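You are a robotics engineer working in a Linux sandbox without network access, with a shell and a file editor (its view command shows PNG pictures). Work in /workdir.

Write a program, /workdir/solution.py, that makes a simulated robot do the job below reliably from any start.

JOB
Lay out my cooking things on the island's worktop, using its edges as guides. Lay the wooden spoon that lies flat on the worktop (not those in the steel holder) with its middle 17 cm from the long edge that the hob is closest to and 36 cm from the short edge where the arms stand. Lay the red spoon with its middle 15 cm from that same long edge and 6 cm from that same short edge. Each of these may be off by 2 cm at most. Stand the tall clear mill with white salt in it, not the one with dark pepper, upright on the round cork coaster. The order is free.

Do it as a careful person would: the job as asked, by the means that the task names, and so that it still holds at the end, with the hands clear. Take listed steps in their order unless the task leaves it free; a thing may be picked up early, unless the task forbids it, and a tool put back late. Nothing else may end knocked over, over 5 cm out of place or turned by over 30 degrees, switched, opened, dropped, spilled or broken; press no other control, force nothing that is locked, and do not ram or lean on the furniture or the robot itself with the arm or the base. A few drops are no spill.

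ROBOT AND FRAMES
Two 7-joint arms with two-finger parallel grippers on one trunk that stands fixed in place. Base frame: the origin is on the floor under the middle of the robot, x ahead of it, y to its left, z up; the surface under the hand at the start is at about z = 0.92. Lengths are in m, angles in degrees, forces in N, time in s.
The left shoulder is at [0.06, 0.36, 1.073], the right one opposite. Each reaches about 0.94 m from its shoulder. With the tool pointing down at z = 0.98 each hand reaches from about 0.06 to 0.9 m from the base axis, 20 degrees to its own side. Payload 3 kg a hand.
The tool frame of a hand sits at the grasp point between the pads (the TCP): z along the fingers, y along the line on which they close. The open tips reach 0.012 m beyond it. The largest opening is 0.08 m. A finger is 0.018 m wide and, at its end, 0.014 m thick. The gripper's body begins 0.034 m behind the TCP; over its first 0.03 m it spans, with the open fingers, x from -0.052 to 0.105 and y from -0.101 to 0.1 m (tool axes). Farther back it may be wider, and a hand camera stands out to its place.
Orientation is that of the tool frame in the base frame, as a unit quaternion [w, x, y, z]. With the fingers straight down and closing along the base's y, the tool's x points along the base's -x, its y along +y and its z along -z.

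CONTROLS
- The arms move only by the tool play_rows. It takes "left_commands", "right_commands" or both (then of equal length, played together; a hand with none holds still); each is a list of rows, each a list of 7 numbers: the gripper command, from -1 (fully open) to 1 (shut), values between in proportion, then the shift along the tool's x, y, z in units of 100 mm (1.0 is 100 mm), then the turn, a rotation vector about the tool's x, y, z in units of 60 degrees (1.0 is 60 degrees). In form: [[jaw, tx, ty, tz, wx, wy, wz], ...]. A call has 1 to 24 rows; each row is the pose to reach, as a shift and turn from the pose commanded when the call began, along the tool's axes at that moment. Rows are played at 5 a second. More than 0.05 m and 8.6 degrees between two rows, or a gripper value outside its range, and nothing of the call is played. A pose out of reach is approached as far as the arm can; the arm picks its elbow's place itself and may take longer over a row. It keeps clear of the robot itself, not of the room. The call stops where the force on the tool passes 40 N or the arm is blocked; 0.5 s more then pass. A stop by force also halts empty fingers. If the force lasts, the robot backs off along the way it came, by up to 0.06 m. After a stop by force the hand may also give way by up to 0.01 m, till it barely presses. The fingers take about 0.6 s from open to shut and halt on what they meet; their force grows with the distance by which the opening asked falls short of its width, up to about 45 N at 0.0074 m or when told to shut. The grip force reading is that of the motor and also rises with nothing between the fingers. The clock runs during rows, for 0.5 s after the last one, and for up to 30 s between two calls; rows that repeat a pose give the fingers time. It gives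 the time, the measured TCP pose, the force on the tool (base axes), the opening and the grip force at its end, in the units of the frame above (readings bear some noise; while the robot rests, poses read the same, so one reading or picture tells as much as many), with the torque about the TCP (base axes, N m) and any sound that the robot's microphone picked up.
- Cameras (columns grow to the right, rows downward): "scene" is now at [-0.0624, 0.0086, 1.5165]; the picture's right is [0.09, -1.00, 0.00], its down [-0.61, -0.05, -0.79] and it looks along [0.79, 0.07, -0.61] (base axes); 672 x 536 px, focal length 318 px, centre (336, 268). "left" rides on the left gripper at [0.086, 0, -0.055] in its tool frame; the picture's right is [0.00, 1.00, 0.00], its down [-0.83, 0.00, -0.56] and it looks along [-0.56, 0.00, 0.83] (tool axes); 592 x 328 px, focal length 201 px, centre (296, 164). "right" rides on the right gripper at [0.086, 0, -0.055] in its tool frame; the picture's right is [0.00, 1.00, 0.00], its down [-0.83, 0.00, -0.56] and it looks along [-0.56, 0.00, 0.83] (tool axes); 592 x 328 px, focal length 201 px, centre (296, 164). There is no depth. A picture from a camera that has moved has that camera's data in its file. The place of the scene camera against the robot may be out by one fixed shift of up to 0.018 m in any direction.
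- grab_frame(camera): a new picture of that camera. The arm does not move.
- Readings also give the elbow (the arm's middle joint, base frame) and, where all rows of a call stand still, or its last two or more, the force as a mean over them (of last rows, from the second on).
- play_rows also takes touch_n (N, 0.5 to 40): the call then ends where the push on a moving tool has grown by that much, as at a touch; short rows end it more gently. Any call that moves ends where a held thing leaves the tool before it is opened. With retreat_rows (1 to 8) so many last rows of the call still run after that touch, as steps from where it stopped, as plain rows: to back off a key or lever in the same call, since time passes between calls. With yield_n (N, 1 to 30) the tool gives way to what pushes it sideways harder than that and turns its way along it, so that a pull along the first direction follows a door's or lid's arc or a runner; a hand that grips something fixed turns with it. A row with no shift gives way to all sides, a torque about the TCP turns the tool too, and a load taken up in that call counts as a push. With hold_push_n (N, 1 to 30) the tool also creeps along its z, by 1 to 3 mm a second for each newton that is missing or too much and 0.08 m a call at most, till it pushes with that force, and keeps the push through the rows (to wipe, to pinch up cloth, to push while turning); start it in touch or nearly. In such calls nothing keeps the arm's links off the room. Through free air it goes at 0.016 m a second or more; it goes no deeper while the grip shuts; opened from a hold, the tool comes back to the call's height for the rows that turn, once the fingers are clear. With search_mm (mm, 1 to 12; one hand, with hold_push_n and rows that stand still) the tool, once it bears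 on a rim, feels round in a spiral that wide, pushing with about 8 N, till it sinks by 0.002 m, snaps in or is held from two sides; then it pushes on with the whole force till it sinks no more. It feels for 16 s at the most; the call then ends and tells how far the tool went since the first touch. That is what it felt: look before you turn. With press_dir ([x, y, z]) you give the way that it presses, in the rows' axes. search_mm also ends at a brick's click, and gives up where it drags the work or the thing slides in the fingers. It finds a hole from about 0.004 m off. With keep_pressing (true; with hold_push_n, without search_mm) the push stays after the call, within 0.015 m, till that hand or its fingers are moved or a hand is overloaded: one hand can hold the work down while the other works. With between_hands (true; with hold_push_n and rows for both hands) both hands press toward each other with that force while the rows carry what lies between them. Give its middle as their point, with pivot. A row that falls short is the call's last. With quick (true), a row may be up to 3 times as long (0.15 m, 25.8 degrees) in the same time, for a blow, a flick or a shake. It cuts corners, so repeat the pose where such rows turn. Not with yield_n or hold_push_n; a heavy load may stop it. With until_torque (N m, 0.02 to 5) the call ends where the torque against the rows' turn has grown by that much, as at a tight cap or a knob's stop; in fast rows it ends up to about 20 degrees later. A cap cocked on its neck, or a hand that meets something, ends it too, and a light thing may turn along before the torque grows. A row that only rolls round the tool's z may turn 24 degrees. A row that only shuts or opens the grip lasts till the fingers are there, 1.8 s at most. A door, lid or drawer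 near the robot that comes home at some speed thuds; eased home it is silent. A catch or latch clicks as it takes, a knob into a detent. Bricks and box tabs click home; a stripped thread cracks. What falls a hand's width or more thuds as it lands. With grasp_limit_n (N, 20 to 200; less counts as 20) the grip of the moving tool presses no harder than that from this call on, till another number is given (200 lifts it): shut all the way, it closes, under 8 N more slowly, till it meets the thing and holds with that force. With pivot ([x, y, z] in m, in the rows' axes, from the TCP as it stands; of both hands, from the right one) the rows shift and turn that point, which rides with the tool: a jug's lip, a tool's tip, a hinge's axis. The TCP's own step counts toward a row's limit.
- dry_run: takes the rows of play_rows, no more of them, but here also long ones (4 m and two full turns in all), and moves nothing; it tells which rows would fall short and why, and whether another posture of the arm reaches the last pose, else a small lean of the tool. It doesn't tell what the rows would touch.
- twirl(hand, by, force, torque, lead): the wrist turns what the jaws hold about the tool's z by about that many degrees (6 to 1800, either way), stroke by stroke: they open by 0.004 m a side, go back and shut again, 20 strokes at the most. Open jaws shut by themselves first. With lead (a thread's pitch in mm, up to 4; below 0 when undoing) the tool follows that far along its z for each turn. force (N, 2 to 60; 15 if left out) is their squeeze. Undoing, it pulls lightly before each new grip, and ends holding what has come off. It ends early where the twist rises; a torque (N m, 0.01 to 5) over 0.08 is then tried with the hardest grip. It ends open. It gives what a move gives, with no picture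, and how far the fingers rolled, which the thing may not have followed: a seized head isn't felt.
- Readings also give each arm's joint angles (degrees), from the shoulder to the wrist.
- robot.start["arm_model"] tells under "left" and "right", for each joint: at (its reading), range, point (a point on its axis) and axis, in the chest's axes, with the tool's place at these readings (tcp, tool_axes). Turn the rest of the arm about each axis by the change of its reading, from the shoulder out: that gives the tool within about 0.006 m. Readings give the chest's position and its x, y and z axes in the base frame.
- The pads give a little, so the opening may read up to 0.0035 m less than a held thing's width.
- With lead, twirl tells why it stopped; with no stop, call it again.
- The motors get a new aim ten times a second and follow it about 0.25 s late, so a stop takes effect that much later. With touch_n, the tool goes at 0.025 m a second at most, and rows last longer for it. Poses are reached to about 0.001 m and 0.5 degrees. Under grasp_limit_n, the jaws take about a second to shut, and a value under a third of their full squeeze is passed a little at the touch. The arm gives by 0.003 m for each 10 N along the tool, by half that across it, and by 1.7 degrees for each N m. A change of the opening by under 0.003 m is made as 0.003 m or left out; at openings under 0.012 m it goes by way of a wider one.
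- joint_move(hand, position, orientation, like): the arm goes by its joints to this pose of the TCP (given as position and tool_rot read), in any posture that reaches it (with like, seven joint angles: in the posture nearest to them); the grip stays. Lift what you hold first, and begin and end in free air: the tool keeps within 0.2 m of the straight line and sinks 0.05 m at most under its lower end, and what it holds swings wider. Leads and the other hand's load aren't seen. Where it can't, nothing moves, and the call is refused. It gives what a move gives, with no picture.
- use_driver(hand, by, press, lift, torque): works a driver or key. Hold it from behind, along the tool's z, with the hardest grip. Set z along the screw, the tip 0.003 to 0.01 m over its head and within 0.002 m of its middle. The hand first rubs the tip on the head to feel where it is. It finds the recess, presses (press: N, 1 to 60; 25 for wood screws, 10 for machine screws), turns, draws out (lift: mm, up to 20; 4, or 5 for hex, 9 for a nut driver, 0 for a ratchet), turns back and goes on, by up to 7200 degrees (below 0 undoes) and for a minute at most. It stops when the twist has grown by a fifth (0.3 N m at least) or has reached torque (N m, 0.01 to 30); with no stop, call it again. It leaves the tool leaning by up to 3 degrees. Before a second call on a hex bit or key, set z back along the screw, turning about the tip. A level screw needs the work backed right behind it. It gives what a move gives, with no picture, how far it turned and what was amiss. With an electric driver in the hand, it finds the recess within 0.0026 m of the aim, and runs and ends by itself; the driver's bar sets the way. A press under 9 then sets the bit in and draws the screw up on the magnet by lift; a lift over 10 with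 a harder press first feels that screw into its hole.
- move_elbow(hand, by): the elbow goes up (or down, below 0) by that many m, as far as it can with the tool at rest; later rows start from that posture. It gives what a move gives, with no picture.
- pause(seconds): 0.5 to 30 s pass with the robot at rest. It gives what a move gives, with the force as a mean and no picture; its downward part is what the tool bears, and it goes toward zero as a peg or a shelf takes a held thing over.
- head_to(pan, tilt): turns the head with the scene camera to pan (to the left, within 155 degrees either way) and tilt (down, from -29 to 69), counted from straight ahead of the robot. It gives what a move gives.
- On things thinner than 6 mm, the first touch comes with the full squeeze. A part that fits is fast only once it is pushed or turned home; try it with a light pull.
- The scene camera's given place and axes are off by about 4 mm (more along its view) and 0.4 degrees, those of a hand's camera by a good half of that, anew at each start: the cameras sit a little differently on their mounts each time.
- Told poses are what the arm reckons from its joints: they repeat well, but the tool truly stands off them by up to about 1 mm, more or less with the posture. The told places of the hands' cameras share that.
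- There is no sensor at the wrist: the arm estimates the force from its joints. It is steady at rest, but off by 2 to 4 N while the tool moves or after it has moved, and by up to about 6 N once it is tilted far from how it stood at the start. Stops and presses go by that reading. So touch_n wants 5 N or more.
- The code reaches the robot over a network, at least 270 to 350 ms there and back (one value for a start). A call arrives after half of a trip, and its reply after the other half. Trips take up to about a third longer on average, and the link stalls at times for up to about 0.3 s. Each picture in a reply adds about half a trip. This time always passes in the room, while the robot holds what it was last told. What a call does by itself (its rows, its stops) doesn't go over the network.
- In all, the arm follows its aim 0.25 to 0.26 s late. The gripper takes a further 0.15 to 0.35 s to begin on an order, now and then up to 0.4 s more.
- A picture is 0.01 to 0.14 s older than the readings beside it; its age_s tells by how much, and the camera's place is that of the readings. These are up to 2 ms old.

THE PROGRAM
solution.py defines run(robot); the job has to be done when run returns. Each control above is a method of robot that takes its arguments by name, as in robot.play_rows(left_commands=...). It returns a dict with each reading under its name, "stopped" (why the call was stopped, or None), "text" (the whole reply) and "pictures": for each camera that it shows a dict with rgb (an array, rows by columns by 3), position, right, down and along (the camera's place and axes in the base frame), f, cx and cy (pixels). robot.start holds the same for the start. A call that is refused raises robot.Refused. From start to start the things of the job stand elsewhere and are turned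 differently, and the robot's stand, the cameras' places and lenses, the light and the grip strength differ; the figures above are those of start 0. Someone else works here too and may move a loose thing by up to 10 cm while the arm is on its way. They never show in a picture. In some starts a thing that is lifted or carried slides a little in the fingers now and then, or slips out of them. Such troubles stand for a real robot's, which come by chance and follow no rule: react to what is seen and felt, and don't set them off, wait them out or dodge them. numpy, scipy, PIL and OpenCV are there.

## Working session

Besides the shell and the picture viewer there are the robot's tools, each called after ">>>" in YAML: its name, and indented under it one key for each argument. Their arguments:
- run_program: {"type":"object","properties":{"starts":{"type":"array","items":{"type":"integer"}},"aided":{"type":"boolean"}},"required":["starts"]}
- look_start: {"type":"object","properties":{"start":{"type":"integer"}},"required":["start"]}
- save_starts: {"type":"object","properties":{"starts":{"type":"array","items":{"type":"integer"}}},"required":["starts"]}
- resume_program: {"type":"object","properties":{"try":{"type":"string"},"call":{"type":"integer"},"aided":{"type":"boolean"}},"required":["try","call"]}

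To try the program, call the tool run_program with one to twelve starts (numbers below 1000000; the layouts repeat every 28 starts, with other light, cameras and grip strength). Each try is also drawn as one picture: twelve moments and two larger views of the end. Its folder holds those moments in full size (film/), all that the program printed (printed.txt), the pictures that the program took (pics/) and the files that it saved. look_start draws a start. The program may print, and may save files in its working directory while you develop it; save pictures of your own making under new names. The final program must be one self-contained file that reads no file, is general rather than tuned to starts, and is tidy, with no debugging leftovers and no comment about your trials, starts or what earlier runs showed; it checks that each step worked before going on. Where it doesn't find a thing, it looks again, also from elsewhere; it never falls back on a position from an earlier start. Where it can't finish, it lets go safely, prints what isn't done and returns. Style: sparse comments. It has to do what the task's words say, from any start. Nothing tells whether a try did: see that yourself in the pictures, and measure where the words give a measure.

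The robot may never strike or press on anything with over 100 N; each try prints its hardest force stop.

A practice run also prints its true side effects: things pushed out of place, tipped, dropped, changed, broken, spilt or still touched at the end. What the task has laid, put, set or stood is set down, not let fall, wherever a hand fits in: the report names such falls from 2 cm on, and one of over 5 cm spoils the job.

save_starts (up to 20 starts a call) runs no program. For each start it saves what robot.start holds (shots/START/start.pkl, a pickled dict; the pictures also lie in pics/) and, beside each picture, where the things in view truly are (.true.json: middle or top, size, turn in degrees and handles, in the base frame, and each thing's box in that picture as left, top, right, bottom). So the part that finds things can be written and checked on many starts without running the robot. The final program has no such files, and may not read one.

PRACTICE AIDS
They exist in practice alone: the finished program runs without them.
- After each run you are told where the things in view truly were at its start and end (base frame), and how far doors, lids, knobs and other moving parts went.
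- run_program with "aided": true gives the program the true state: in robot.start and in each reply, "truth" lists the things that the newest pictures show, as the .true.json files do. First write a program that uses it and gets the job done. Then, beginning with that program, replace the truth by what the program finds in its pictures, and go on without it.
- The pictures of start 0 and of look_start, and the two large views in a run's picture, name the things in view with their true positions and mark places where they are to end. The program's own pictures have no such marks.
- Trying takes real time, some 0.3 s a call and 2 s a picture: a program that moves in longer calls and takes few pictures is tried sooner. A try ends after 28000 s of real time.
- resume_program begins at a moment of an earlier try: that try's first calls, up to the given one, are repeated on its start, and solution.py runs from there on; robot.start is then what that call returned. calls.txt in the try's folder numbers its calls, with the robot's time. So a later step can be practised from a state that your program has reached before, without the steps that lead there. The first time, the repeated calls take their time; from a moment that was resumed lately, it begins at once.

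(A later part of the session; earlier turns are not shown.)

View /workdir/view/a.png

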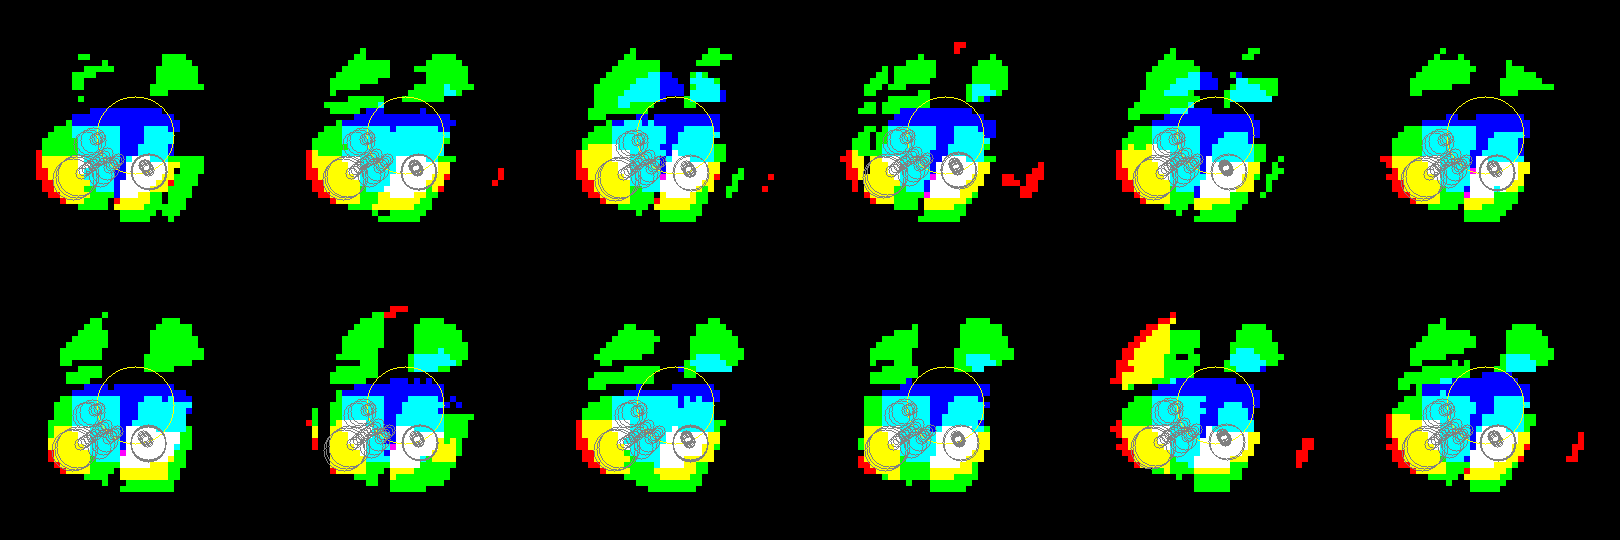

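```bash
cd /workdir; ls -la . src dev; wc -l src/*; cat src/a_base.py
```

```text
.:
total 60
drwxr-xr-x  9 agent agent  4096 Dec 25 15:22 .
drwxr-xr-x 22 root  root   4096 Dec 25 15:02 ..
drwxr-xr-x  2 agent agent  4096 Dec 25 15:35 dev
drwxr-xr-x  2 agent agent  4096 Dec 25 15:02 pics
drwxr-xr-x 16 agent agent  4096 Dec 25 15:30 runs
drwxr-xr-x 42 agent agent  4096 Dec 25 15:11 shots
-rw-r--r--  1 agent agent 20880 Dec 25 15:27 solution.py
drwxr-xr-x  2 agent agent  4096 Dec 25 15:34 src
drwxr-xr-x  3 agent agent  4096 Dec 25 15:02 start0
drwxr-xr-x  2 agent agent  4096 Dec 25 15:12 view

dev:
total 84
drwxr-xr-x 2 agent agent 4096 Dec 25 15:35 .
drwxr-xr-x 9 agent agent 4096 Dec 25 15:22 ..
-rw-r--r-- 1 agent agent 1321 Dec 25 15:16 body.py
-rw-r--r-- 1 agent agent 1743 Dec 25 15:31 col.py
-rw-r--r-- 1 agent agent  181 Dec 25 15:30 data.py
-rw-r--r-- 1 agent agent 1960 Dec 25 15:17 e1.py
-rw-r--r-- 1 agent agent 1741 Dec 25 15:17 explib.py
-rw-r--r-- 1 agent agent 1465 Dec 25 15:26 fake.py
-rw-r--r-- 1 agent agent 1347 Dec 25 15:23 feas.py
-rw-r--r-- 1 agent agent 1730 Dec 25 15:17 kin.py
-rw-r--r-- 1 agent agent 1403 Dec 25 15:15 lay.py
-rw-r--r-- 1 agent agent  410 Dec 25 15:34 lib.py
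-rw-r--r-- 1 agent agent  685 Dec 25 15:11 mont.py
-rw-r--r-- 1 agent agent 1853 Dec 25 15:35 p1.py
-rw-r--r-- 1 agent agent  724 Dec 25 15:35 p2.py
-rw-r--r-- 1 agent agent  713 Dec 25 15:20 pic.py
-rw-r--r-- 1 agent agent 2693 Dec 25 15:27 survey_job.py
-rw-r--r-- 1 agent agent  426 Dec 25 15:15 t1.py
-rw-r--r-- 1 agent agent  553 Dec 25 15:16 t2.py
-rw-r--r-- 1 agent agent  530 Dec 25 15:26 t3.py
-rw-r--r-- 1 agent agent  535 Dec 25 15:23 truegeo.py

src:
total 44
drwxr-xr-x 2 agent agent  4096 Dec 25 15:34 .
drwxr-xr-x 9 agent agent  4096 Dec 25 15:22 ..
-rw-r--r-- 1 agent agent  7539 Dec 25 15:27 a_base.py
-rw-r--r-- 1 agent agent  3773 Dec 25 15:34 b_world.py
-rw-r--r-- 1 agent agent 16224 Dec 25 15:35 c_see.py
-rw-r--r-- 1 agent agent  7151 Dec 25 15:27 d_hand.py
  180 src/a_base.py
   83 src/b_world.py
  325 src/c_see.py
  158 src/d_hand.py
  746 total
"""Lay two spoons out by the island's edges and stand the salt mill on the coaster."""
import cv2
import numpy as np
from scipy import ndimage, optimize
from scipy.spatial.transform import Rotation

TOP = 0.92
HEADROOM = 1.58  # the pendant lamps hang just above this
UP = np.array([0.0, 0.0, 1.0])

# length, middle from the long edge, middle from the short edge
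SPOONS = {"wooden": (0.34, 0.17, 0.36), "red": (0.30, 0.15, 0.06)}
SPOON_Z = TOP + 0.008
COASTER_R, COASTER_H = 0.045, 0.006
HOLDER_R, HOLDER_H = 0.052, 0.20
UTENSIL_R, UTENSIL_H = 0.14, 0.41
MILL_R, MILL_H = 0.027, 0.40
SALT_R, SALT_LOW, SALT_HIGH = 0.022, 0.047, 0.21
HOB_H = 0.052
HAND_CAMERA = np.array([0.086, 0.0, -0.055])
HEAD = np.array([-0.14, 0.0, 1.5])


class Trouble(Exception):
    """A step that could not be done."""


# ---------------------------------------------------------------- geometry

def unit(v):
    v = np.asarray(v, float)
    return v / np.linalg.norm(v, axis=-1, keepdims=True)


def heading(angle):
    return np.stack([np.cos(angle), np.sin(angle)], -1)


def at_height(xy, z):
    xy = np.asarray(xy, float)
    return np.concatenate([xy, np.broadcast_to(z, xy.shape[:-1])[..., None]], -1)


def frame(z, x):
    """Tool axes (as columns) with this z and an x as near to the given one as can be."""
    z = unit(z)
    x = unit(x - z * np.sum(x * z, -1, keepdims=True))
    return np.stack([x, np.cross(z, x), z], -1)


def level_frame(yaw):
    return frame(at_height(heading(yaw), 0.0), UP)


def camera_pose(eye, target, image_up):
    """The tool pose that puts the hand's camera at eye, looking at target."""
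    axes = frame(np.subtract(target, eye), np.asarray(image_up, float))
    rot = axes @ Rotation.from_rotvec([0, np.arctan2(0.561, 0.828), 0]).as_matrix()
    return np.asarray(eye) - rot @ HAND_CAMERA, rot


def turn_between(a, b):
    """The rotation vectors, in the base frame, that take the axes a to b."""
    m = b @ np.swapaxes(a, -1, -2)
    return Rotation.from_matrix(m.reshape(-1, 3, 3)).as_rotvec().reshape(m.shape[:-1])


def blend(start, end, n):
    """n poses on the straight way from start (left out) to end."""
    s = np.arange(1, n + 1)[:, None] / n
    rots = Rotation.from_rotvec(s * turn_between(start[1], end[1])).as_matrix() @ start[1]
    return list(zip(start[0] + s * (end[0] - start[0]), rots))


def segment_distance(p, a, b):
    d = b - a
    s = np.clip(np.sum((p - a) * d, -1) / max(d @ d, 1e-12), 0, 1)
    return np.linalg.norm(p - a - s[..., None] * d, axis=-1)


# ---------------------------------------------------------------- arm model

# Chains of spheres round the right arm with all joints at zero, from its shoulder:
# link, first centre, last centre, radius, count.
SHAPE = [
    (1, (0, 0, .08), (0, 0, .19), .062, 3),
    (2, (0, 0, .22), (.06, .03, .29), .062, 3),
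    (2, (.0825, .06, .316), (.0825, -.06, .316), .060, 3),
    (3, (.06, -.03, .345), (0, 0, .42), .062, 3),
    (4, (0, 0, .46), (0, .01, .5), .058, 2),
    (4, (0, .045, .53), (0, .07, .58), .047, 2),
    (4, (.017, .085, .6), (.017, .097, .71), .033, 4),
    (4, (-.017, .085, .6), (-.017, .097, .71), .033, 4),
    (4, (0, .04, .7), (0, .08, .7), .052, 2),
    (5, (0, 0, .7), (-.045, 0, .7), .052, 2),
    (5, (-.088, 0, .665), (-.088, 0, .72), .050, 3),
    (6, (-.088, 0, .76), (-.088, 0, .785), .046, 2),
    (6, (-.088, -.045, .785), (-.088, -.065, .785), .028, 2),
    (6, (-.088, -.075, .825), (-.088, .075, .825), .032, 6),
    (6, (-.088, -.082, .853), (-.088, .082, .853), .024, 7),
    (6, (-.045, 0, .84), (-.002, 0, .848), .022, 3),
    (6, (-.088, -.055, .88), (-.088, -.048, .908), .013, 3),
    (6, (-.088, .055, .88), (-.088, .048, .908), .013, 3),
]
FOREARM_START, HAND_SPHERES = 16, 22


class ArmModel:
    """Kinematics and rough shape of one arm. Joint angles are in radians, any batch shape."""

    def __init__(self, start, side):
        told = start["arm_model"][side]
        chest = np.array(start["chest axes"], float).T
        origin = np.array(start["chest position"], float)
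        self.q0 = np.radians(told["at"])
        self.low, self.high = np.radians(told["range"]).T
        self.points = np.array(told["point"]) @ chest.T + origin
        self.axes = unit(np.array(told["axis"]) @ chest.T)
        self.cross = np.array([np.cross(np.eye(3), a) for a in self.axes])
        self.tcp = chest @ told["tcp"] + origin
        self.tool = Rotation.from_matrix(chest @ np.array(told["tool_axes"]).T).as_matrix()
        self.shoulder = self.points[0]
        self.sign = 1.0 if side == "left" else -1.0
        zero = self.links(np.zeros(7))
        self.shape = []
        for link, first, last, _, count in SHAPE:
            centres = self.shoulder + np.linspace(first, last, count) * [1, -self.sign, 1]
            self.shape.append((link, (centres - zero[link][1]) @ zero[link][0]))
        self.radii = np.concatenate([[r] * count for *_, r, count in SHAPE])

    def links(self, q):
        rot, shift, out = np.eye(3), np.zeros(3), []
        for i, (k, point) in enumerate(zip(self.cross, self.points)):
            angle = (q[..., i] - self.q0[i])[..., None, None]
            turn = np.eye(3) + np.sin(angle) * k + (1 - np.cos(angle)) * (k @ k)
            shift = shift + (rot @ (point - turn @ point)[..., None])[..., 0]
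            rot = rot @ turn
            out.append((rot, shift))
        return out

    def pose(self, q):
        rot, shift = self.links(q)[-1]
        return rot @ self.tcp + shift, rot @ self.tool

    def spheres(self, q):
        links = self.links(q)
        return np.concatenate([c @ np.swapaxes(links[i][0], -1, -2) + links[i][1][..., None, :]
                               for i, c in self.shape], -2)

    def solve(self, q, position, rot, rounds):
        """Least joint motion from q to the pose, as the arm does it; also gives the miss."""
        for left in range(rounds, -1, -1):
            links = self.links(q)
            tip = links[-1][0] @ self.tcp + links[-1][1]
            miss = np.concatenate([position - tip, 0.3 * turn_between(links[-1][0] @ self.tool, rot)], -1)
            if not left:
                return q, np.linalg.norm(miss, axis=-1)
            axes = np.stack([r @ a for (r, _), a in zip(links, self.axes)], -2)
            points = np.stack([r @ p + t for (r, t), p in zip(links, self.points)], -2)
            jac = np.concatenate([np.cross(axes, tip[..., None, :] - points), 0.3 * axes], -1)
            square = np.swapaxes(jac, -1, -2) @ jac + 1e-4 * np.eye(6)
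            step = (jac @ np.linalg.solve(square, miss[..., None]))[..., 0]
            step *= 0.3 / np.maximum(0.3, np.abs(step).max(-1, keepdims=True))
            q = np.clip(q + step, self.low + 0.04, self.high - 0.04)

    def follow(self, q, positions, rots):
        """Postures along paths of poses (the axis before the last counts the steps) and the worst miss."""
        out, worst = [], 0.0
        for i in range(positions.shape[-2]):
            q, miss = self.solve(q, positions[..., i, :], rots[..., i, :, :], 3)
            out.append(q)
            worst = np.maximum(worst, miss)
        return np.stack(out, -2), worst

    def strain(self, q):
        """A cost for joints near their stops and for an upper arm that leans back or is wound up."""
        slack = np.minimum(q - self.low, self.high - q)
        slack[..., 3] += 0.2
        return (6 * np.maximum(0.45 - slack, 0).sum(-1) + 3 * np.maximum(-0.3 - q[..., 1], 0)
                + 2 * np.maximum(np.abs(q[..., [0, 2]]) - 1.5, 0).sum(-1))
```

```bash
cd /workdir; cat src/b_world.py; cat src/d_hand.py
```

```text
# ---------------------------------------------------------------- obstacles

def post_distance(p, xy, radius, height):
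    side = np.linalg.norm(p[..., :2] - xy, axis=-1) - radius
    above = p[..., 2] - TOP - height
    return np.hypot(np.maximum(side, 0), np.maximum(above, 0)) + np.minimum(np.maximum(side, above), 0)


def box_distance(p, low, high):
    out = np.maximum(low - p, p - high)
    return np.linalg.norm(np.maximum(out, 0), axis=-1) + np.minimum(out.max(-1), 0)


class Utensils:
    """The space that the holder's utensils may fill: a funnel, carved down by pictures."""
    CELL, HALF = 0.008, 32

    def __init__(self, holder):
        self.origin = at_height(holder - self.CELL * self.HALF, TOP + HOLDER_H - 0.12)
        index = np.stack(np.mgrid[:2 * self.HALF + 1, :2 * self.HALF + 1, :52], -1)
        self.cells = self.origin + self.CELL * index
        height = self.cells[..., 2] - TOP
        width = np.interp(height, [HOLDER_H, UTENSIL_H - 0.05], [HOLDER_R, UTENSIL_R])
        self.filled = ((np.linalg.norm(self.cells[..., :2] - holder, axis=-1) < width)
                       & (height > HOLDER_H - 0.01) & (height < UTENSIL_H))
        self.update()

    def update(self):
        self.field = ndimage.distance_transform_edt(~self.filled) * self.CELL

    def distance(self, p):
        index = (p - self.origin) / self.CELL
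        inside = np.clip(index, 0, np.array(self.field.shape) - 1)
        near = ndimage.map_coordinates(self.field, np.moveaxis(inside, -1, 0), order=1)
        return near + self.CELL * np.linalg.norm(index - inside, axis=-1)


class World:
    """What has been seen so far."""

    def __init__(self):
        self.hob = self.holder = self.utensils = self.mill = self.coaster = None
        self.corner = self.inward = None
        self.spoons = {}

    def from_edges(self, xy):
        """How far in from the long and from the short edge."""
        return (xy - self.corner) @ self.inward.T

    def by_edges(self, from_long, from_short):
        return self.corner + np.linalg.solve(self.inward, [from_long, from_short])

    def distance(self, p, with_mill=True):
        """From points to the things that stand on the worktop."""
        d = np.full(p.shape[:-1], 1.0)
        if self.hob is not None:
            d = np.minimum(d, box_distance(p, at_height(self.hob[0], 0.0), at_height(self.hob[1], TOP + HOB_H)))
        if self.holder is not None:
            d = np.minimum(d, post_distance(p, self.holder, HOLDER_R, HOLDER_H))
            d = np.minimum(d, self.utensils.distance(p))
        if with_mill and self.mill is not None:
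            d = np.minimum(d, post_distance(p, self.mill, MILL_R, MILL_H))
        return d

    def clearance(self, model, q, hand_at=None):
        """The arm's least gap to anything. hand_at names what the hand itself may come close to."""
        centres = model.spheres(q)
        d = self.distance(centres, with_mill=False)
        flat = np.minimum(centres[..., 2] - TOP, HEADROOM + 0.03 - centres[..., 2])
        if hand_at == "worktop":
            flat[..., -HAND_SPHERES:] = 1.0
        d = np.minimum(d, np.minimum(flat, 0.98 - np.abs(centres[..., 1])))
        if self.mill is not None:
            arm = slice(-HAND_SPHERES if hand_at == "mill" else None)
            d[..., arm] = np.minimum(d[..., arm], post_distance(centres[..., arm, :], self.mill, MILL_R, MILL_H))
        outer = centres[..., FOREARM_START:, :]
        for y in (1, -1):
            trunk = post_distance(outer, model.shoulder[:2] * [1, y], 0.09, model.shoulder[2] + 0.05 - TOP)
            d[..., FOREARM_START:] = np.minimum(d[..., FOREARM_START:], trunk)
        d = np.minimum(d, np.linalg.norm(centres - HEAD, axis=-1) - 0.13)
        return (d - model.radii).min(-1)


# ---------------------------------------------------------------- moving

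def tightness(gap, roomy=0.06):
    """A cost that is nil for a roomy gap and grows fast as it closes."""
    return 30 * (np.maximum(roomy - gap, 0) / roomy) ** 2 + 1000 * np.maximum(0.012 - gap, 0)


def between(a, b, n):
    return a[..., None, :] + np.linspace(0, 1, n)[:, None] * (b - a)[..., None, :]


class Rig:
    """The robot, its newest readings and its two arms."""

    def __init__(self, robot, world):
        self.robot, self.world, self.now = robot, world, robot.start
        self.rng = np.random.default_rng(0)
        self.left, self.right = Arm(self, "left"), Arm(self, "right")

    def call(self, name, **arguments):
        reply = getattr(self.robot, name)(**arguments)
        if "left_position" in reply:
            self.now = reply
        return reply

    def picture(self, camera):
        return View(self.call("grab_frame", camera=camera)["pictures"][camera], camera, self)


class Arm:
    def __init__(self, rig, side):
        self.rig, self.side = rig, side
        self.model = ArmModel(rig.now, side)
        self.jaw = -1.0

    @property
    def q(self):
        return np.radians(self.rig.now[self.side + "_joint angles"])

    @property
    def pose(self):
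        w, x, y, z = self.rig.now[self.side + "_tool_rot"]
        return np.array(self.rig.now[self.side + "_position"], float), Rotation.from_quat([x, y, z, w]).as_matrix()

    @property
    def width(self):
        return self.rig.now[self.side + "_grip_width"]

    def look(self):
        return self.rig.picture(self.side)

    def rows(self, poses):
        position, rot = self.pose
        return [[self.jaw, *((p - position) @ rot / 0.1).tolist(),
                 *(turn_between(rot, r) @ rot / np.radians(60)).tolist()] for p, r in poses]

    def play(self, poses, **options):
        """Play poses that lie a row apart; gives the reason if the arm was stopped."""
        for i in range(0, len(poses), 20):
            rows = {self.side + "_commands": self.rows(poses[i:i + 20])}
            stopped = self.rig.call("play_rows", **rows, **options)["stopped"]
            if stopped:
                return stopped
        return None

    def line(self, *poses, step=0.03, turn=6.0, **options):
        """Go in straight lines through the poses, by at most step and turn in a row."""
        rows, last = [], self.pose
        for pose in poses:
            n = max(np.linalg.norm(pose[0] - last[0]) / step,
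                    np.degrees(np.linalg.norm(turn_between(last[1], pose[1]))) / turn, 1)
            rows += blend(last, pose, int(np.ceil(n)))
            last = pose
        return self.play(rows, **options)

    def shift(self, by, **options):
        position, rot = self.pose
        return self.line((position + by, rot), **options)

    def grip(self, opening, rows=3, **options):
        self.jaw = float(1 - opening / 0.04)
        rows = {self.side + "_commands": [[self.jaw, 0, 0, 0, 0, 0, 0]] * rows}
        return self.rig.call("play_rows", **rows, **options)["stopped"]

    def postures(self, position, rot, count, rounds=25):
        """Postures for the poses, from many first guesses, and whether each gets there."""
        model, rng = self.model, self.rig.rng
        usual = np.radians([-20, 30, 30, 80, 30, 60, 0])
        seeds = usual + rng.normal(size=(count, 7)) * np.radians([30, 30, 35, 20, 45, 30, 70])
        seeds[:count // 4] = self.q + rng.normal(size=(count // 4, 7)) * 0.25
        seeds[0] = self.q
        q, miss = model.solve(np.clip(seeds, model.low, model.high), position, rot, rounds)
        return q, miss < 0.001

    def route(self, goals, costs):
        """The cheapest free way by the joints to one of the goal postures."""
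        model, world, start = self.model, self.rig.world, self.q
        room = np.minimum(world.clearance(model, goals), world.clearance(model, start))

        def rate(paths, room):
            gap = world.clearance(model, paths).min(-1)
            length = np.linalg.norm(np.diff(paths, axis=-2), axis=-1).sum(-1)
            return length + 2 * (tightness(gap) - tightness(room)), gap > np.minimum(0.025, room - 0.004)

        cost, free = rate(between(start, goals, 30), room)
        options = [(c + extra, [goal]) for c, extra, goal, ok in zip(cost, costs, goals, free) if ok]
        best = np.argmin(cost + costs)
        if not free[best] or cost[best] > np.linalg.norm(goals[best] - start) + 2:
            pick = self.rig.rng.choice(np.argsort(costs + np.linalg.norm(goals - start, axis=-1))[:4], 400)
            ends = goals[pick]
            vias = start + self.rig.rng.uniform(0.1, 0.9, (400, 1)) * (ends - start)
            vias = np.clip(vias + self.rig.rng.normal(0, 0.4, (400, 7)), model.low + 0.1, model.high - 0.1)
            cost, free = rate(np.concatenate([between(start, vias, 18), between(vias, ends, 18)], -2), room[pick])
            options += [(c + costs[i] + 0.5, [via, goals[i]]) for c, i, via, ok in zip(cost, pick, vias, free) if ok]
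        if not options:
            raise Trouble(f"no free way for the {self.side} arm")
        return min(options, key=lambda option: option[0])[1]

    def swing(self, goal, depth=0):
        """A joint move, cut into parts where the tool would stray too far for one."""
        start = self.q
        tips = self.model.pose(between(start, goal, 15))[0]
        fits = (segment_distance(tips, tips[0], tips[-1]).max() < 0.12
                and tips[:, 2].min() > min(tips[0, 2], tips[-1, 2]) - 0.03)
        if fits or depth >= 3:
            position, rot = self.model.pose(goal)
            x, y, z, w = Rotation.from_matrix(rot).as_quat().tolist()
            try:
                reply = self.rig.call("joint_move", hand=self.side, position=position.tolist(),
                                      orientation=[w, x, y, z], like=np.degrees(goal).tolist())
            except self.rig.robot.Refused as refusal:
                if depth >= 3:
                    raise Trouble(f"the {self.side} arm cannot move there: {refusal}")
            else:
                if reply["stopped"]:
                    raise Trouble(f"the {self.side} arm was stopped: {reply['stopped']}")
                return
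        self.swing((start + goal) / 2, depth + 1)
        self.swing(goal, depth + 1)

    def go_to_posture(self, goals, costs):
        for q in self.route(goals, costs):
            self.swing(q)

    def go(self, *poses):
        """Go through free air to one of the poses, the earlier the better, in a posture that has room."""
        pick = np.arange(120 * len(poses)) % len(poses)
        q, ok = self.postures(*(np.array(part)[pick] for part in zip(*poses)), len(pick))
        gap = self.rig.world.clearance(self.model, q)
        ok &= gap > 0.02
        if not ok.any():
            raise Trouble(f"no room for the {self.side} hand at {np.round(poses[0][0], 2)}")
        q = q[ok]
        costs = tightness(gap[ok]) + self.model.strain(q) + 0.7 * pick[ok]
        keep = np.argsort(costs + np.linalg.norm(q - self.q, axis=-1))[:30]
        self.go_to_posture(q[keep], costs[keep])
```

```bash
cd /workdir; cat src/c_see.py
```

```text
# ---------------------------------------------------------------- seeing

def ramp(x, low, high):
    return np.clip((x - low) / (high - low), 0, 1)


def grid(low, high, step):
    return np.stack(np.meshgrid(*(np.arange(a, b, step) for a, b in zip(low, high)), indexing="ij"), -1)


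def masked_mean(values, seen):
    return (values * seen).sum(-1) / np.maximum(seen.sum(-1), 1)


def climb(score, guess, steps):
    """The nearest peak of a score."""
    guess = np.asarray(guess, float)
    simplex = np.vstack([guess, guess + np.diag(steps)])
    options = {"initial_simplex": simplex, "xatol": 1e-4, "fatol": 1e-4}
    return optimize.minimize(lambda x: -score(x), guess, method="Nelder-Mead", options=options).x


class View:
    """A picture, with its colours taken relative to the worktop's, and what the robot hides in it."""

    def __init__(self, picture, camera, rig):
        self.eye = np.array(picture["position"], float)
        self.axes = np.array([picture[key] for key in ("right", "down", "along")], float)
        self.f, self.centre = float(picture["f"]), np.array([picture["cx"], picture["cy"]]) - 0.5
        rgb = cv2.GaussianBlur(np.asarray(picture["rgb"], np.float32), (0, 0), 0.7) + 4
        self.depth = np.full(rgb.shape[:2], 9.0, np.float32)
        for arm in (rig.left, rig.right):
            centres, radii = arm.model.spheres(arm.q), arm.model.radii
            if arm.side == camera:
                self.hide_fingers(arm)
            else:
                for centre, radius in zip(centres, radii):
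                    self.hide_ball(centre, radius + 0.02)
        log = np.log(rgb)
        log -= self.worktop_colour(log)
        red, yellow, light = log[..., 0] - log[..., 1], log[..., 1] - log[..., 2], log.mean(-1)
        pink = red - 0.9 * yellow
        tint = np.hypot(red, yellow)
        self.maps = {
            "worktop": ramp(tint, 0.2, 0.12) * ramp(np.exp(light), 0.45, 0.85),
            "light": light,
            "steel": ramp(tint, 0.24, 0.16) * ramp(light, -0.05, -0.18) * ramp(light, -0.9, -0.65),
            "salt": (ramp(pink, 0.02, 0.07) * ramp(pink, 0.2, 0.14) * ramp(red, 0.03, 0.07)
                     * ramp(red, 0.28, 0.21) * ramp(light, -0.62, -0.48)),
            "wooden": ramp(yellow, 0.08, 0.28) * ramp(red, 0.03, 0.12) * ramp(pink, 0.3, 0.15) * ramp(light, -1.1, -0.8),
            "red": ramp(pink, 0.15, 0.55) * ramp(light, -1.4, -1.1),
            "utensil": (red > 0.1) * (tint > 0.17) * 1.0,
        }

    def project(self, points):
        local = (points - self.eye) @ self.axes.T
        depth = local[..., 2]
        return self.centre + self.f * local[..., :2] / np.maximum(depth, 1e-3)[..., None], depth

    def hide(self, mask, depth):
        self.depth[mask > 0] = np.minimum(self.depth[mask > 0], depth)

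    def hide_hull(self, points, depth=None):
        pixels, depths = self.project(points)
        if (depths > 0.02).sum() < 3:
            return
        hull = cv2.convexHull(np.clip(pixels[depths > 0.02], -5000, 5000).round().astype(np.int32))
        mask = cv2.fillConvexPoly(np.zeros(self.depth.shape, np.uint8), hull, 1)
        self.hide(mask, depths.mean() if depth is None else depth)

    def hide_ball(self, centre, radius):
        axes = frame(centre - self.eye, self.axes[0] + 0.01)
        self.hide_hull(centre + radius * heading(np.arange(10) * np.pi / 5) @ axes[:, :2].T)

    def hide_post(self, xy, radius, low, high):
        ring = xy + radius * heading(np.arange(16) * np.pi / 8)
        self.hide_hull(np.concatenate([at_height(ring, TOP + low), at_height(ring, TOP + high)]))

    def hide_fingers(self, arm):
        position, rot = arm.pose
        for side in (1, -1):
            corners = [(x, side * (arm.width / 2 + y), z) for x in (-0.013, 0.013)
                       for y, z in ((-0.003, 0.015), (0.018, 0.015), (-0.003, -0.012), (0.03, -0.036), (0, -0.036))]
            self.hide_hull(position + np.array(corners) @ rot.T, 0.0)
        self.depth[-16:] = 0.0

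    def worktop_colour(self, log):
        pixels, _ = self.project(at_height(grid((0.35, -0.8), (1.2, 0.35), 0.015), TOP).reshape(-1, 3))
        u, v = pixels.round().astype(int).T
        inside = (u >= 0) & (v >= 0) & (u < log.shape[1]) & (v < log.shape[0])
        u, v = u[inside], v[inside]
        colours = log[v, u][self.depth[v, u] > 8]
        if len(colours) < 20:
            colours = log[::8, ::8].reshape(-1, 3)
        light = colours.mean(-1)
        plain = (np.ptp(colours, axis=-1) < 0.36) & (light > np.percentile(light, 75) - 0.3)
        return np.median(colours[plain] if plain.any() else colours, axis=0)

    def sample(self, name, points):
        """A map's values at points in space, and whether each point is in plain view."""
        pixels, depth = self.project(points)
        where = np.moveaxis(pixels[..., ::-1], -1, 0)
        seen = (depth > 0.02) & (depth < ndimage.map_coordinates(self.depth, where, order=0, cval=0.0))
        return ndimage.map_coordinates(self.maps[name], where, order=1), seen

    def contrast(self, name, inner, outer):
        """How much more the map shows on inner than on outer points, and the share of them in view."""
        (a, seen_a), (b, seen_b) = self.sample(name, inner), self.sample(name, outer)
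        seen = seen_a & seen_b
        return masked_mean(a - b, seen), seen.mean(-1)


def fit_line(points):
    """The line that most of the points lie on, as a point and a direction."""
    if len(points) < 25:
        return None
    pairs = points[np.random.default_rng(0).integers(len(points), size=(200, 2))]
    pairs = pairs[np.linalg.norm(pairs[:, 0] - pairs[:, 1], axis=-1) > 0.05]
    if not len(pairs):
        return None
    normals = unit(pairs[:, 1] - pairs[:, 0])[:, ::-1] * [1, -1]
    near = np.abs(np.einsum("kpi,ki->kp", points - pairs[:, :1], normals)) < 0.003
    points = points[near[near.sum(1).argmax()]]
    if len(points) < 25:
        return None
    middle = points.mean(0)
    return middle, np.linalg.svd(points - middle, full_matrices=False)[2][0]


def slab(view, high, step):
    """A plan of the worktop: cell places, the worktop map, what is in view, and the slab's own cells."""
    cells = grid((0.1, -1.2), high, step)
    white, seen = view.sample("worktop", at_height(cells, TOP))
    labels, count = ndimage.label(ndimage.binary_opening((white > 0.5) & seen, np.ones((5, 5))))
    if not count:
        return cells, white, seen, labels > 0
    return cells, white, seen, labels == 1 + np.bincount(labels.ravel())[1:].argmax()


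def find_edges(view):
    """The worktop's near left corner and the inward normals of its long and its short edge."""
    cells, _, seen, top = slab(view, (1.3, 0.9), 0.002)
    lines = []
    for places, clear, inside in ((cells[:, ::-1], seen[:, ::-1], top[:, ::-1]),
                                  (cells.swapaxes(0, 1), seen.T, top.T)):
        row, first = np.arange(len(inside)), inside.argmax(1)
        sure = (first > 5) & clear[row, first - 5] & clear[row, first - 1]
        lines.append(fit_line((places[row, first] + places[row, first - 1])[sure] / 2))
    if None in lines:
        return None
    middle = cells[top].mean(0)
    inward = np.array([direction[::-1] * [1, -1] for _, direction in lines])
    inward *= np.sign([n @ (middle - point) for n, (point, _) in zip(inward, lines)])[:, None]
    if abs(inward[0] @ inward[1]) > 0.06:
        return None
    return np.linalg.solve(inward, [n @ point for n, (point, _) in zip(inward, lines)]), inward


def find_hob(view):
    """The lowest and highest corner of the big dark patch in the worktop."""
    cells, white, seen, top = slab(view, (2.3, 0.9), 0.005)
    if not top.any():
        return None
    hull = cv2.fillConvexPoly(np.zeros(top.shape, np.uint8), cv2.convexHull(cv2.findNonZero(top.astype(np.uint8))), 1)
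    dark = ndimage.binary_closing((hull > 0) & ~top & seen, np.ones((3, 3)))
    labels, count = ndimage.label(cv2.morphologyEx(dark.astype(np.uint8), cv2.MORPH_OPEN, np.ones((51, 51))))
    if not count:
        return None
    hob = labels == 1 + np.bincount(labels.ravel())[1:].argmax()
    x, y = np.where(hob[..., None], cells, np.nan).transpose(2, 0, 1)
    x, y = x[:, hob.any(0)], y[hob.any(1)]
    low = [np.median(np.nanmin(x, 0)), np.percentile(np.nanmin(y, 1), 75)]
    return np.array(low), np.array([np.median(np.nanmax(x, 0)), np.median(np.nanmax(y, 1))])


def column_outline(view, foot, axis, radius, low, high, rim):
    """Pairs of points just inside and just outside a cylinder's outline: its flanks and its two ends."""
    foot, axis = foot[..., None, :], np.broadcast_to(axis, foot.shape)[..., None, :]
    sight = foot - view.eye
    away = sight - axis * np.sum(sight * axis, -1, keepdims=True)
    span = np.maximum(np.linalg.norm(away, axis=-1, keepdims=True), 1.5 * radius)
    away = unit(away)
    side = np.cross(axis, away)
    sine = radius / span
    heights = np.tile(np.linspace(low + 0.012, high - 0.012, 9), 2)[:, None]
    flanks = np.repeat([1, -1], 9)[:, None] * side * np.sqrt(1 - sine ** 2) - away * sine
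    points, normals = [foot + axis * heights + radius * flanks], [flanks]
    angles = np.radians([-35, -12, 12, 35])[:, None]
    for level, outward in ((low, -1), (high, 1)):
        face_seen = np.sign(outward * (-np.sum(sight * axis, -1, keepdims=True) - level))
        arc = face_seen * away * np.cos(angles) + side * np.sin(angles)
        spots = foot + axis * level + radius * arc
        ray = unit(spots - view.eye)
        points.append(spots)
        normals.append(unit(outward * (axis - ray * np.sum(ray * axis, -1, keepdims=True))))
    points, normals = np.concatenate(points, -2), np.concatenate(normals, -2)
    width = np.maximum(rim, 1.5 * np.linalg.norm(points - view.eye, axis=-1, keepdims=True) / view.f)
    return points - width * normals, points + width * normals


def salt_score(view, foot, rim, axis=UP):
    """How well the mill's salt fits the view with the mill's foot there, weighed by how much shows."""
    fit, share = view.contrast("salt", *column_outline(view, foot, axis, SALT_R, SALT_LOW, SALT_HIGH, rim))
    return fit * np.sqrt(share)


def holder_score(view, foot, rim):
    """The same for the holder: steel walls that stand out, and a dark mouth behind the near rim."""
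    inner, outer = (p[..., :18, :] for p in column_outline(view, foot, UP, HOLDER_R, 0.04, HOLDER_H, rim))
    near = np.arctan2(*(view.eye - foot)[..., 1::-1].T).T[..., None] + np.radians(np.linspace(-60, 60, 11))
    lip = foot[..., None, :] + at_height(HOLDER_R * heading(near), HOLDER_H)
    drop = 1.3 * max(rim, 1.5 * np.linalg.norm(view.eye - foot, axis=-1).mean() / view.f) * UP
    total = 0.0
    for inner, outer, signed, full in ((inner, outer, False, 0.25), (lip - drop, lip + drop, True, 0.5)):
        (a, seen_a), (b, seen_b) = view.sample("light", inner), view.sample("light", outer)
        step = np.clip((a - b if signed else np.abs(a - b)) / full, -1, 1)
        total = total + (step * view.sample("steel", inner)[0] * (seen_a & seen_b)).mean(-1) / 2
    return total


def find_post(views, score, low, high, level=0.0):
    """The best place for an upright thing between two corners, and each view's score for it."""
    def scores(xy, rim):
        return np.array([score(view, at_height(xy, TOP + level), rim) for view in views])

    places = grid(low, high, 0.007).reshape(-1, 2)
    best = places[scores(places, 0.01).sum(0).argmax()]
    for rim in (0.006, 0.0025):
        best = climb(lambda xy: scores(xy, rim).sum(), best, [0.004, 0.004])
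    return best, scores(best, 0.006)


def carve(utensils, view, tolerance):
    """Take out of the funnel all that this view shows to be free of utensils."""
    cells = utensils.cells[utensils.filled]
    reach = 2 * int(view.f * tolerance / np.linalg.norm(cells.mean(0) - view.eye) + 1) + 1
    view.maps["near utensil"] = cv2.dilate(view.maps["utensil"], cv2.getStructuringElement(cv2.MORPH_ELLIPSE, (reach, reach)))
    near, seen = view.sample("near utensil", cells)
    utensils.filled[utensils.filled] = (near > 0.01) | ~seen
    utensils.update()


def flat_plan(view, name, world, height, margin):
    """The cells of the open worktop that show a colour."""
    cells = grid((0.2, -0.7), (1.05, 0.65), 0.003)
    value, seen = view.sample(name, at_height(cells, height))
    on_top = (world.from_edges(cells) > -margin).all(-1)
    return cells, value * (seen & on_top & (world.distance(at_height(cells, TOP), with_mill=False) > 0))


def find_coaster(view, world):
    z = TOP + COASTER_H
    cells, cork = flat_plan(view, "wooden", world, z, 0.0)
    radius = np.linalg.norm(grid((-22, -22), (23, 23), 1), axis=-1) * 0.003
    disc, ring = radius < COASTER_R - 0.004, np.abs(radius - COASTER_R - 0.012) < 0.006
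    match = cv2.filter2D(cork.astype(np.float32), -1, (disc / disc.sum() - ring / ring.sum()).astype(np.float32))
    if match.max() < 0.5:
        return None
    return fit_coaster(view, cells[np.unravel_index(match.argmax(), match.shape)])


def fit_coaster(view, guess):
    spokes = heading(np.arange(48) * np.pi / 24)

    def fit(xy, rim):
        return view.contrast("wooden", *(at_height(xy + (COASTER_R + d) * spokes, TOP + 0.75 * COASTER_H) for d in (-rim, rim)))

    for rim in (0.008, 0.003):
        guess = climb(lambda xy: fit(xy, rim)[0], guess, [0.003, 0.003])
    score, share = fit(guess, 0.006)
    return guess if score > 0.55 and share > 0.4 else None


def spoon_outline(length, rim):
    """Pairs of points inside and outside a spoon that lies along x, bowl ahead; the ends count more."""
    stem = np.linspace(-length / 2 + 0.008, length / 2 - 0.09, 14)
    angles = np.radians([-125, -100, -75, -50, -30, -15, -5, 5, 15, 30, 50, 75, 100, 125])
    bowl = heading(angles) * [0.041, 0.023] + [length / 2 - 0.041, 0]
    points = np.vstack([np.c_[stem, [0.006] * 14], np.c_[stem, [-0.006] * 14], bowl, [[-length / 2, 0]] * 6])
    normals = np.vstack([[[0, 1]] * 14, [[0, -1]] * 14, unit(heading(angles) / [0.041, 0.023]), [[-1, 0]] * 6])
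    inset = np.r_[[min(rim, 0.006)] * 28, [rim] * 20][:, None]
    return points - inset * normals, points + rim * normals


def spoon_score(view, name, place, rim):
    """place is the middle and the bowl's heading."""
    along = heading(place[..., 2])[..., None, :]
    across = along[..., ::-1] * [-1, 1]
    outline = (at_height(place[..., None, :2] + p[:, :1] * along + p[:, 1:] * across, SPOON_Z)
               for p in spoon_outline(SPOONS[name][0], rim))
    return view.contrast(name, *outline)


def fit_spoon(view, name, guess, least_share):
    for rim in (0.007, 0.003):
        guess = climb(lambda place: spoon_score(view, name, place, rim)[0], guess, [0.005, 0.005, 0.03])
    score, share = spoon_score(view, name, guess, 0.006)
    return guess if score > 0.6 and share > least_share else None


def find_spoon(view, name, world):
    cells, value = flat_plan(view, name, world, SPOON_Z, 0.05)
    points = cells[value > 0.5]
    if name == "wooden" and world.coaster is not None:
        points = points[np.linalg.norm(points - world.coaster, axis=-1) > COASTER_R + 0.005]
    angles = np.radians(np.arange(0, 180, 1.5))
    for _ in range(4):
        if len(points) < 60:
            break
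        offsets = np.round(points @ heading(angles + np.pi / 2).T / 0.003).astype(int) + 500
        votes = np.array([np.convolve(np.bincount(o, minlength=1000), np.ones(4), "same") for o in offsets.T])
        k, offset = np.unravel_index(votes.argmax(), votes.shape)
        on_line = np.abs(offsets[:, k] - offset) <= 3
        along = heading(angles[k])
        centre = np.median(points[on_line] @ along) * along + np.median(points[on_line] @ heading(angles[k] + np.pi / 2)) * heading(angles[k] + np.pi / 2)
        middles = centre + np.arange(-0.2, 0.2, 0.004)[:, None] * along
        places = np.vstack([at_height(middles, angles[k]), at_height(middles, angles[k] - np.pi)])
        score, share = spoon_score(view, name, places, 0.007)
        place = fit_spoon(view, name, places[(score * np.sqrt(share)).argmax()], 0.7)
        if place is not None:
            return place
        points = points[~on_line]
    return None
```

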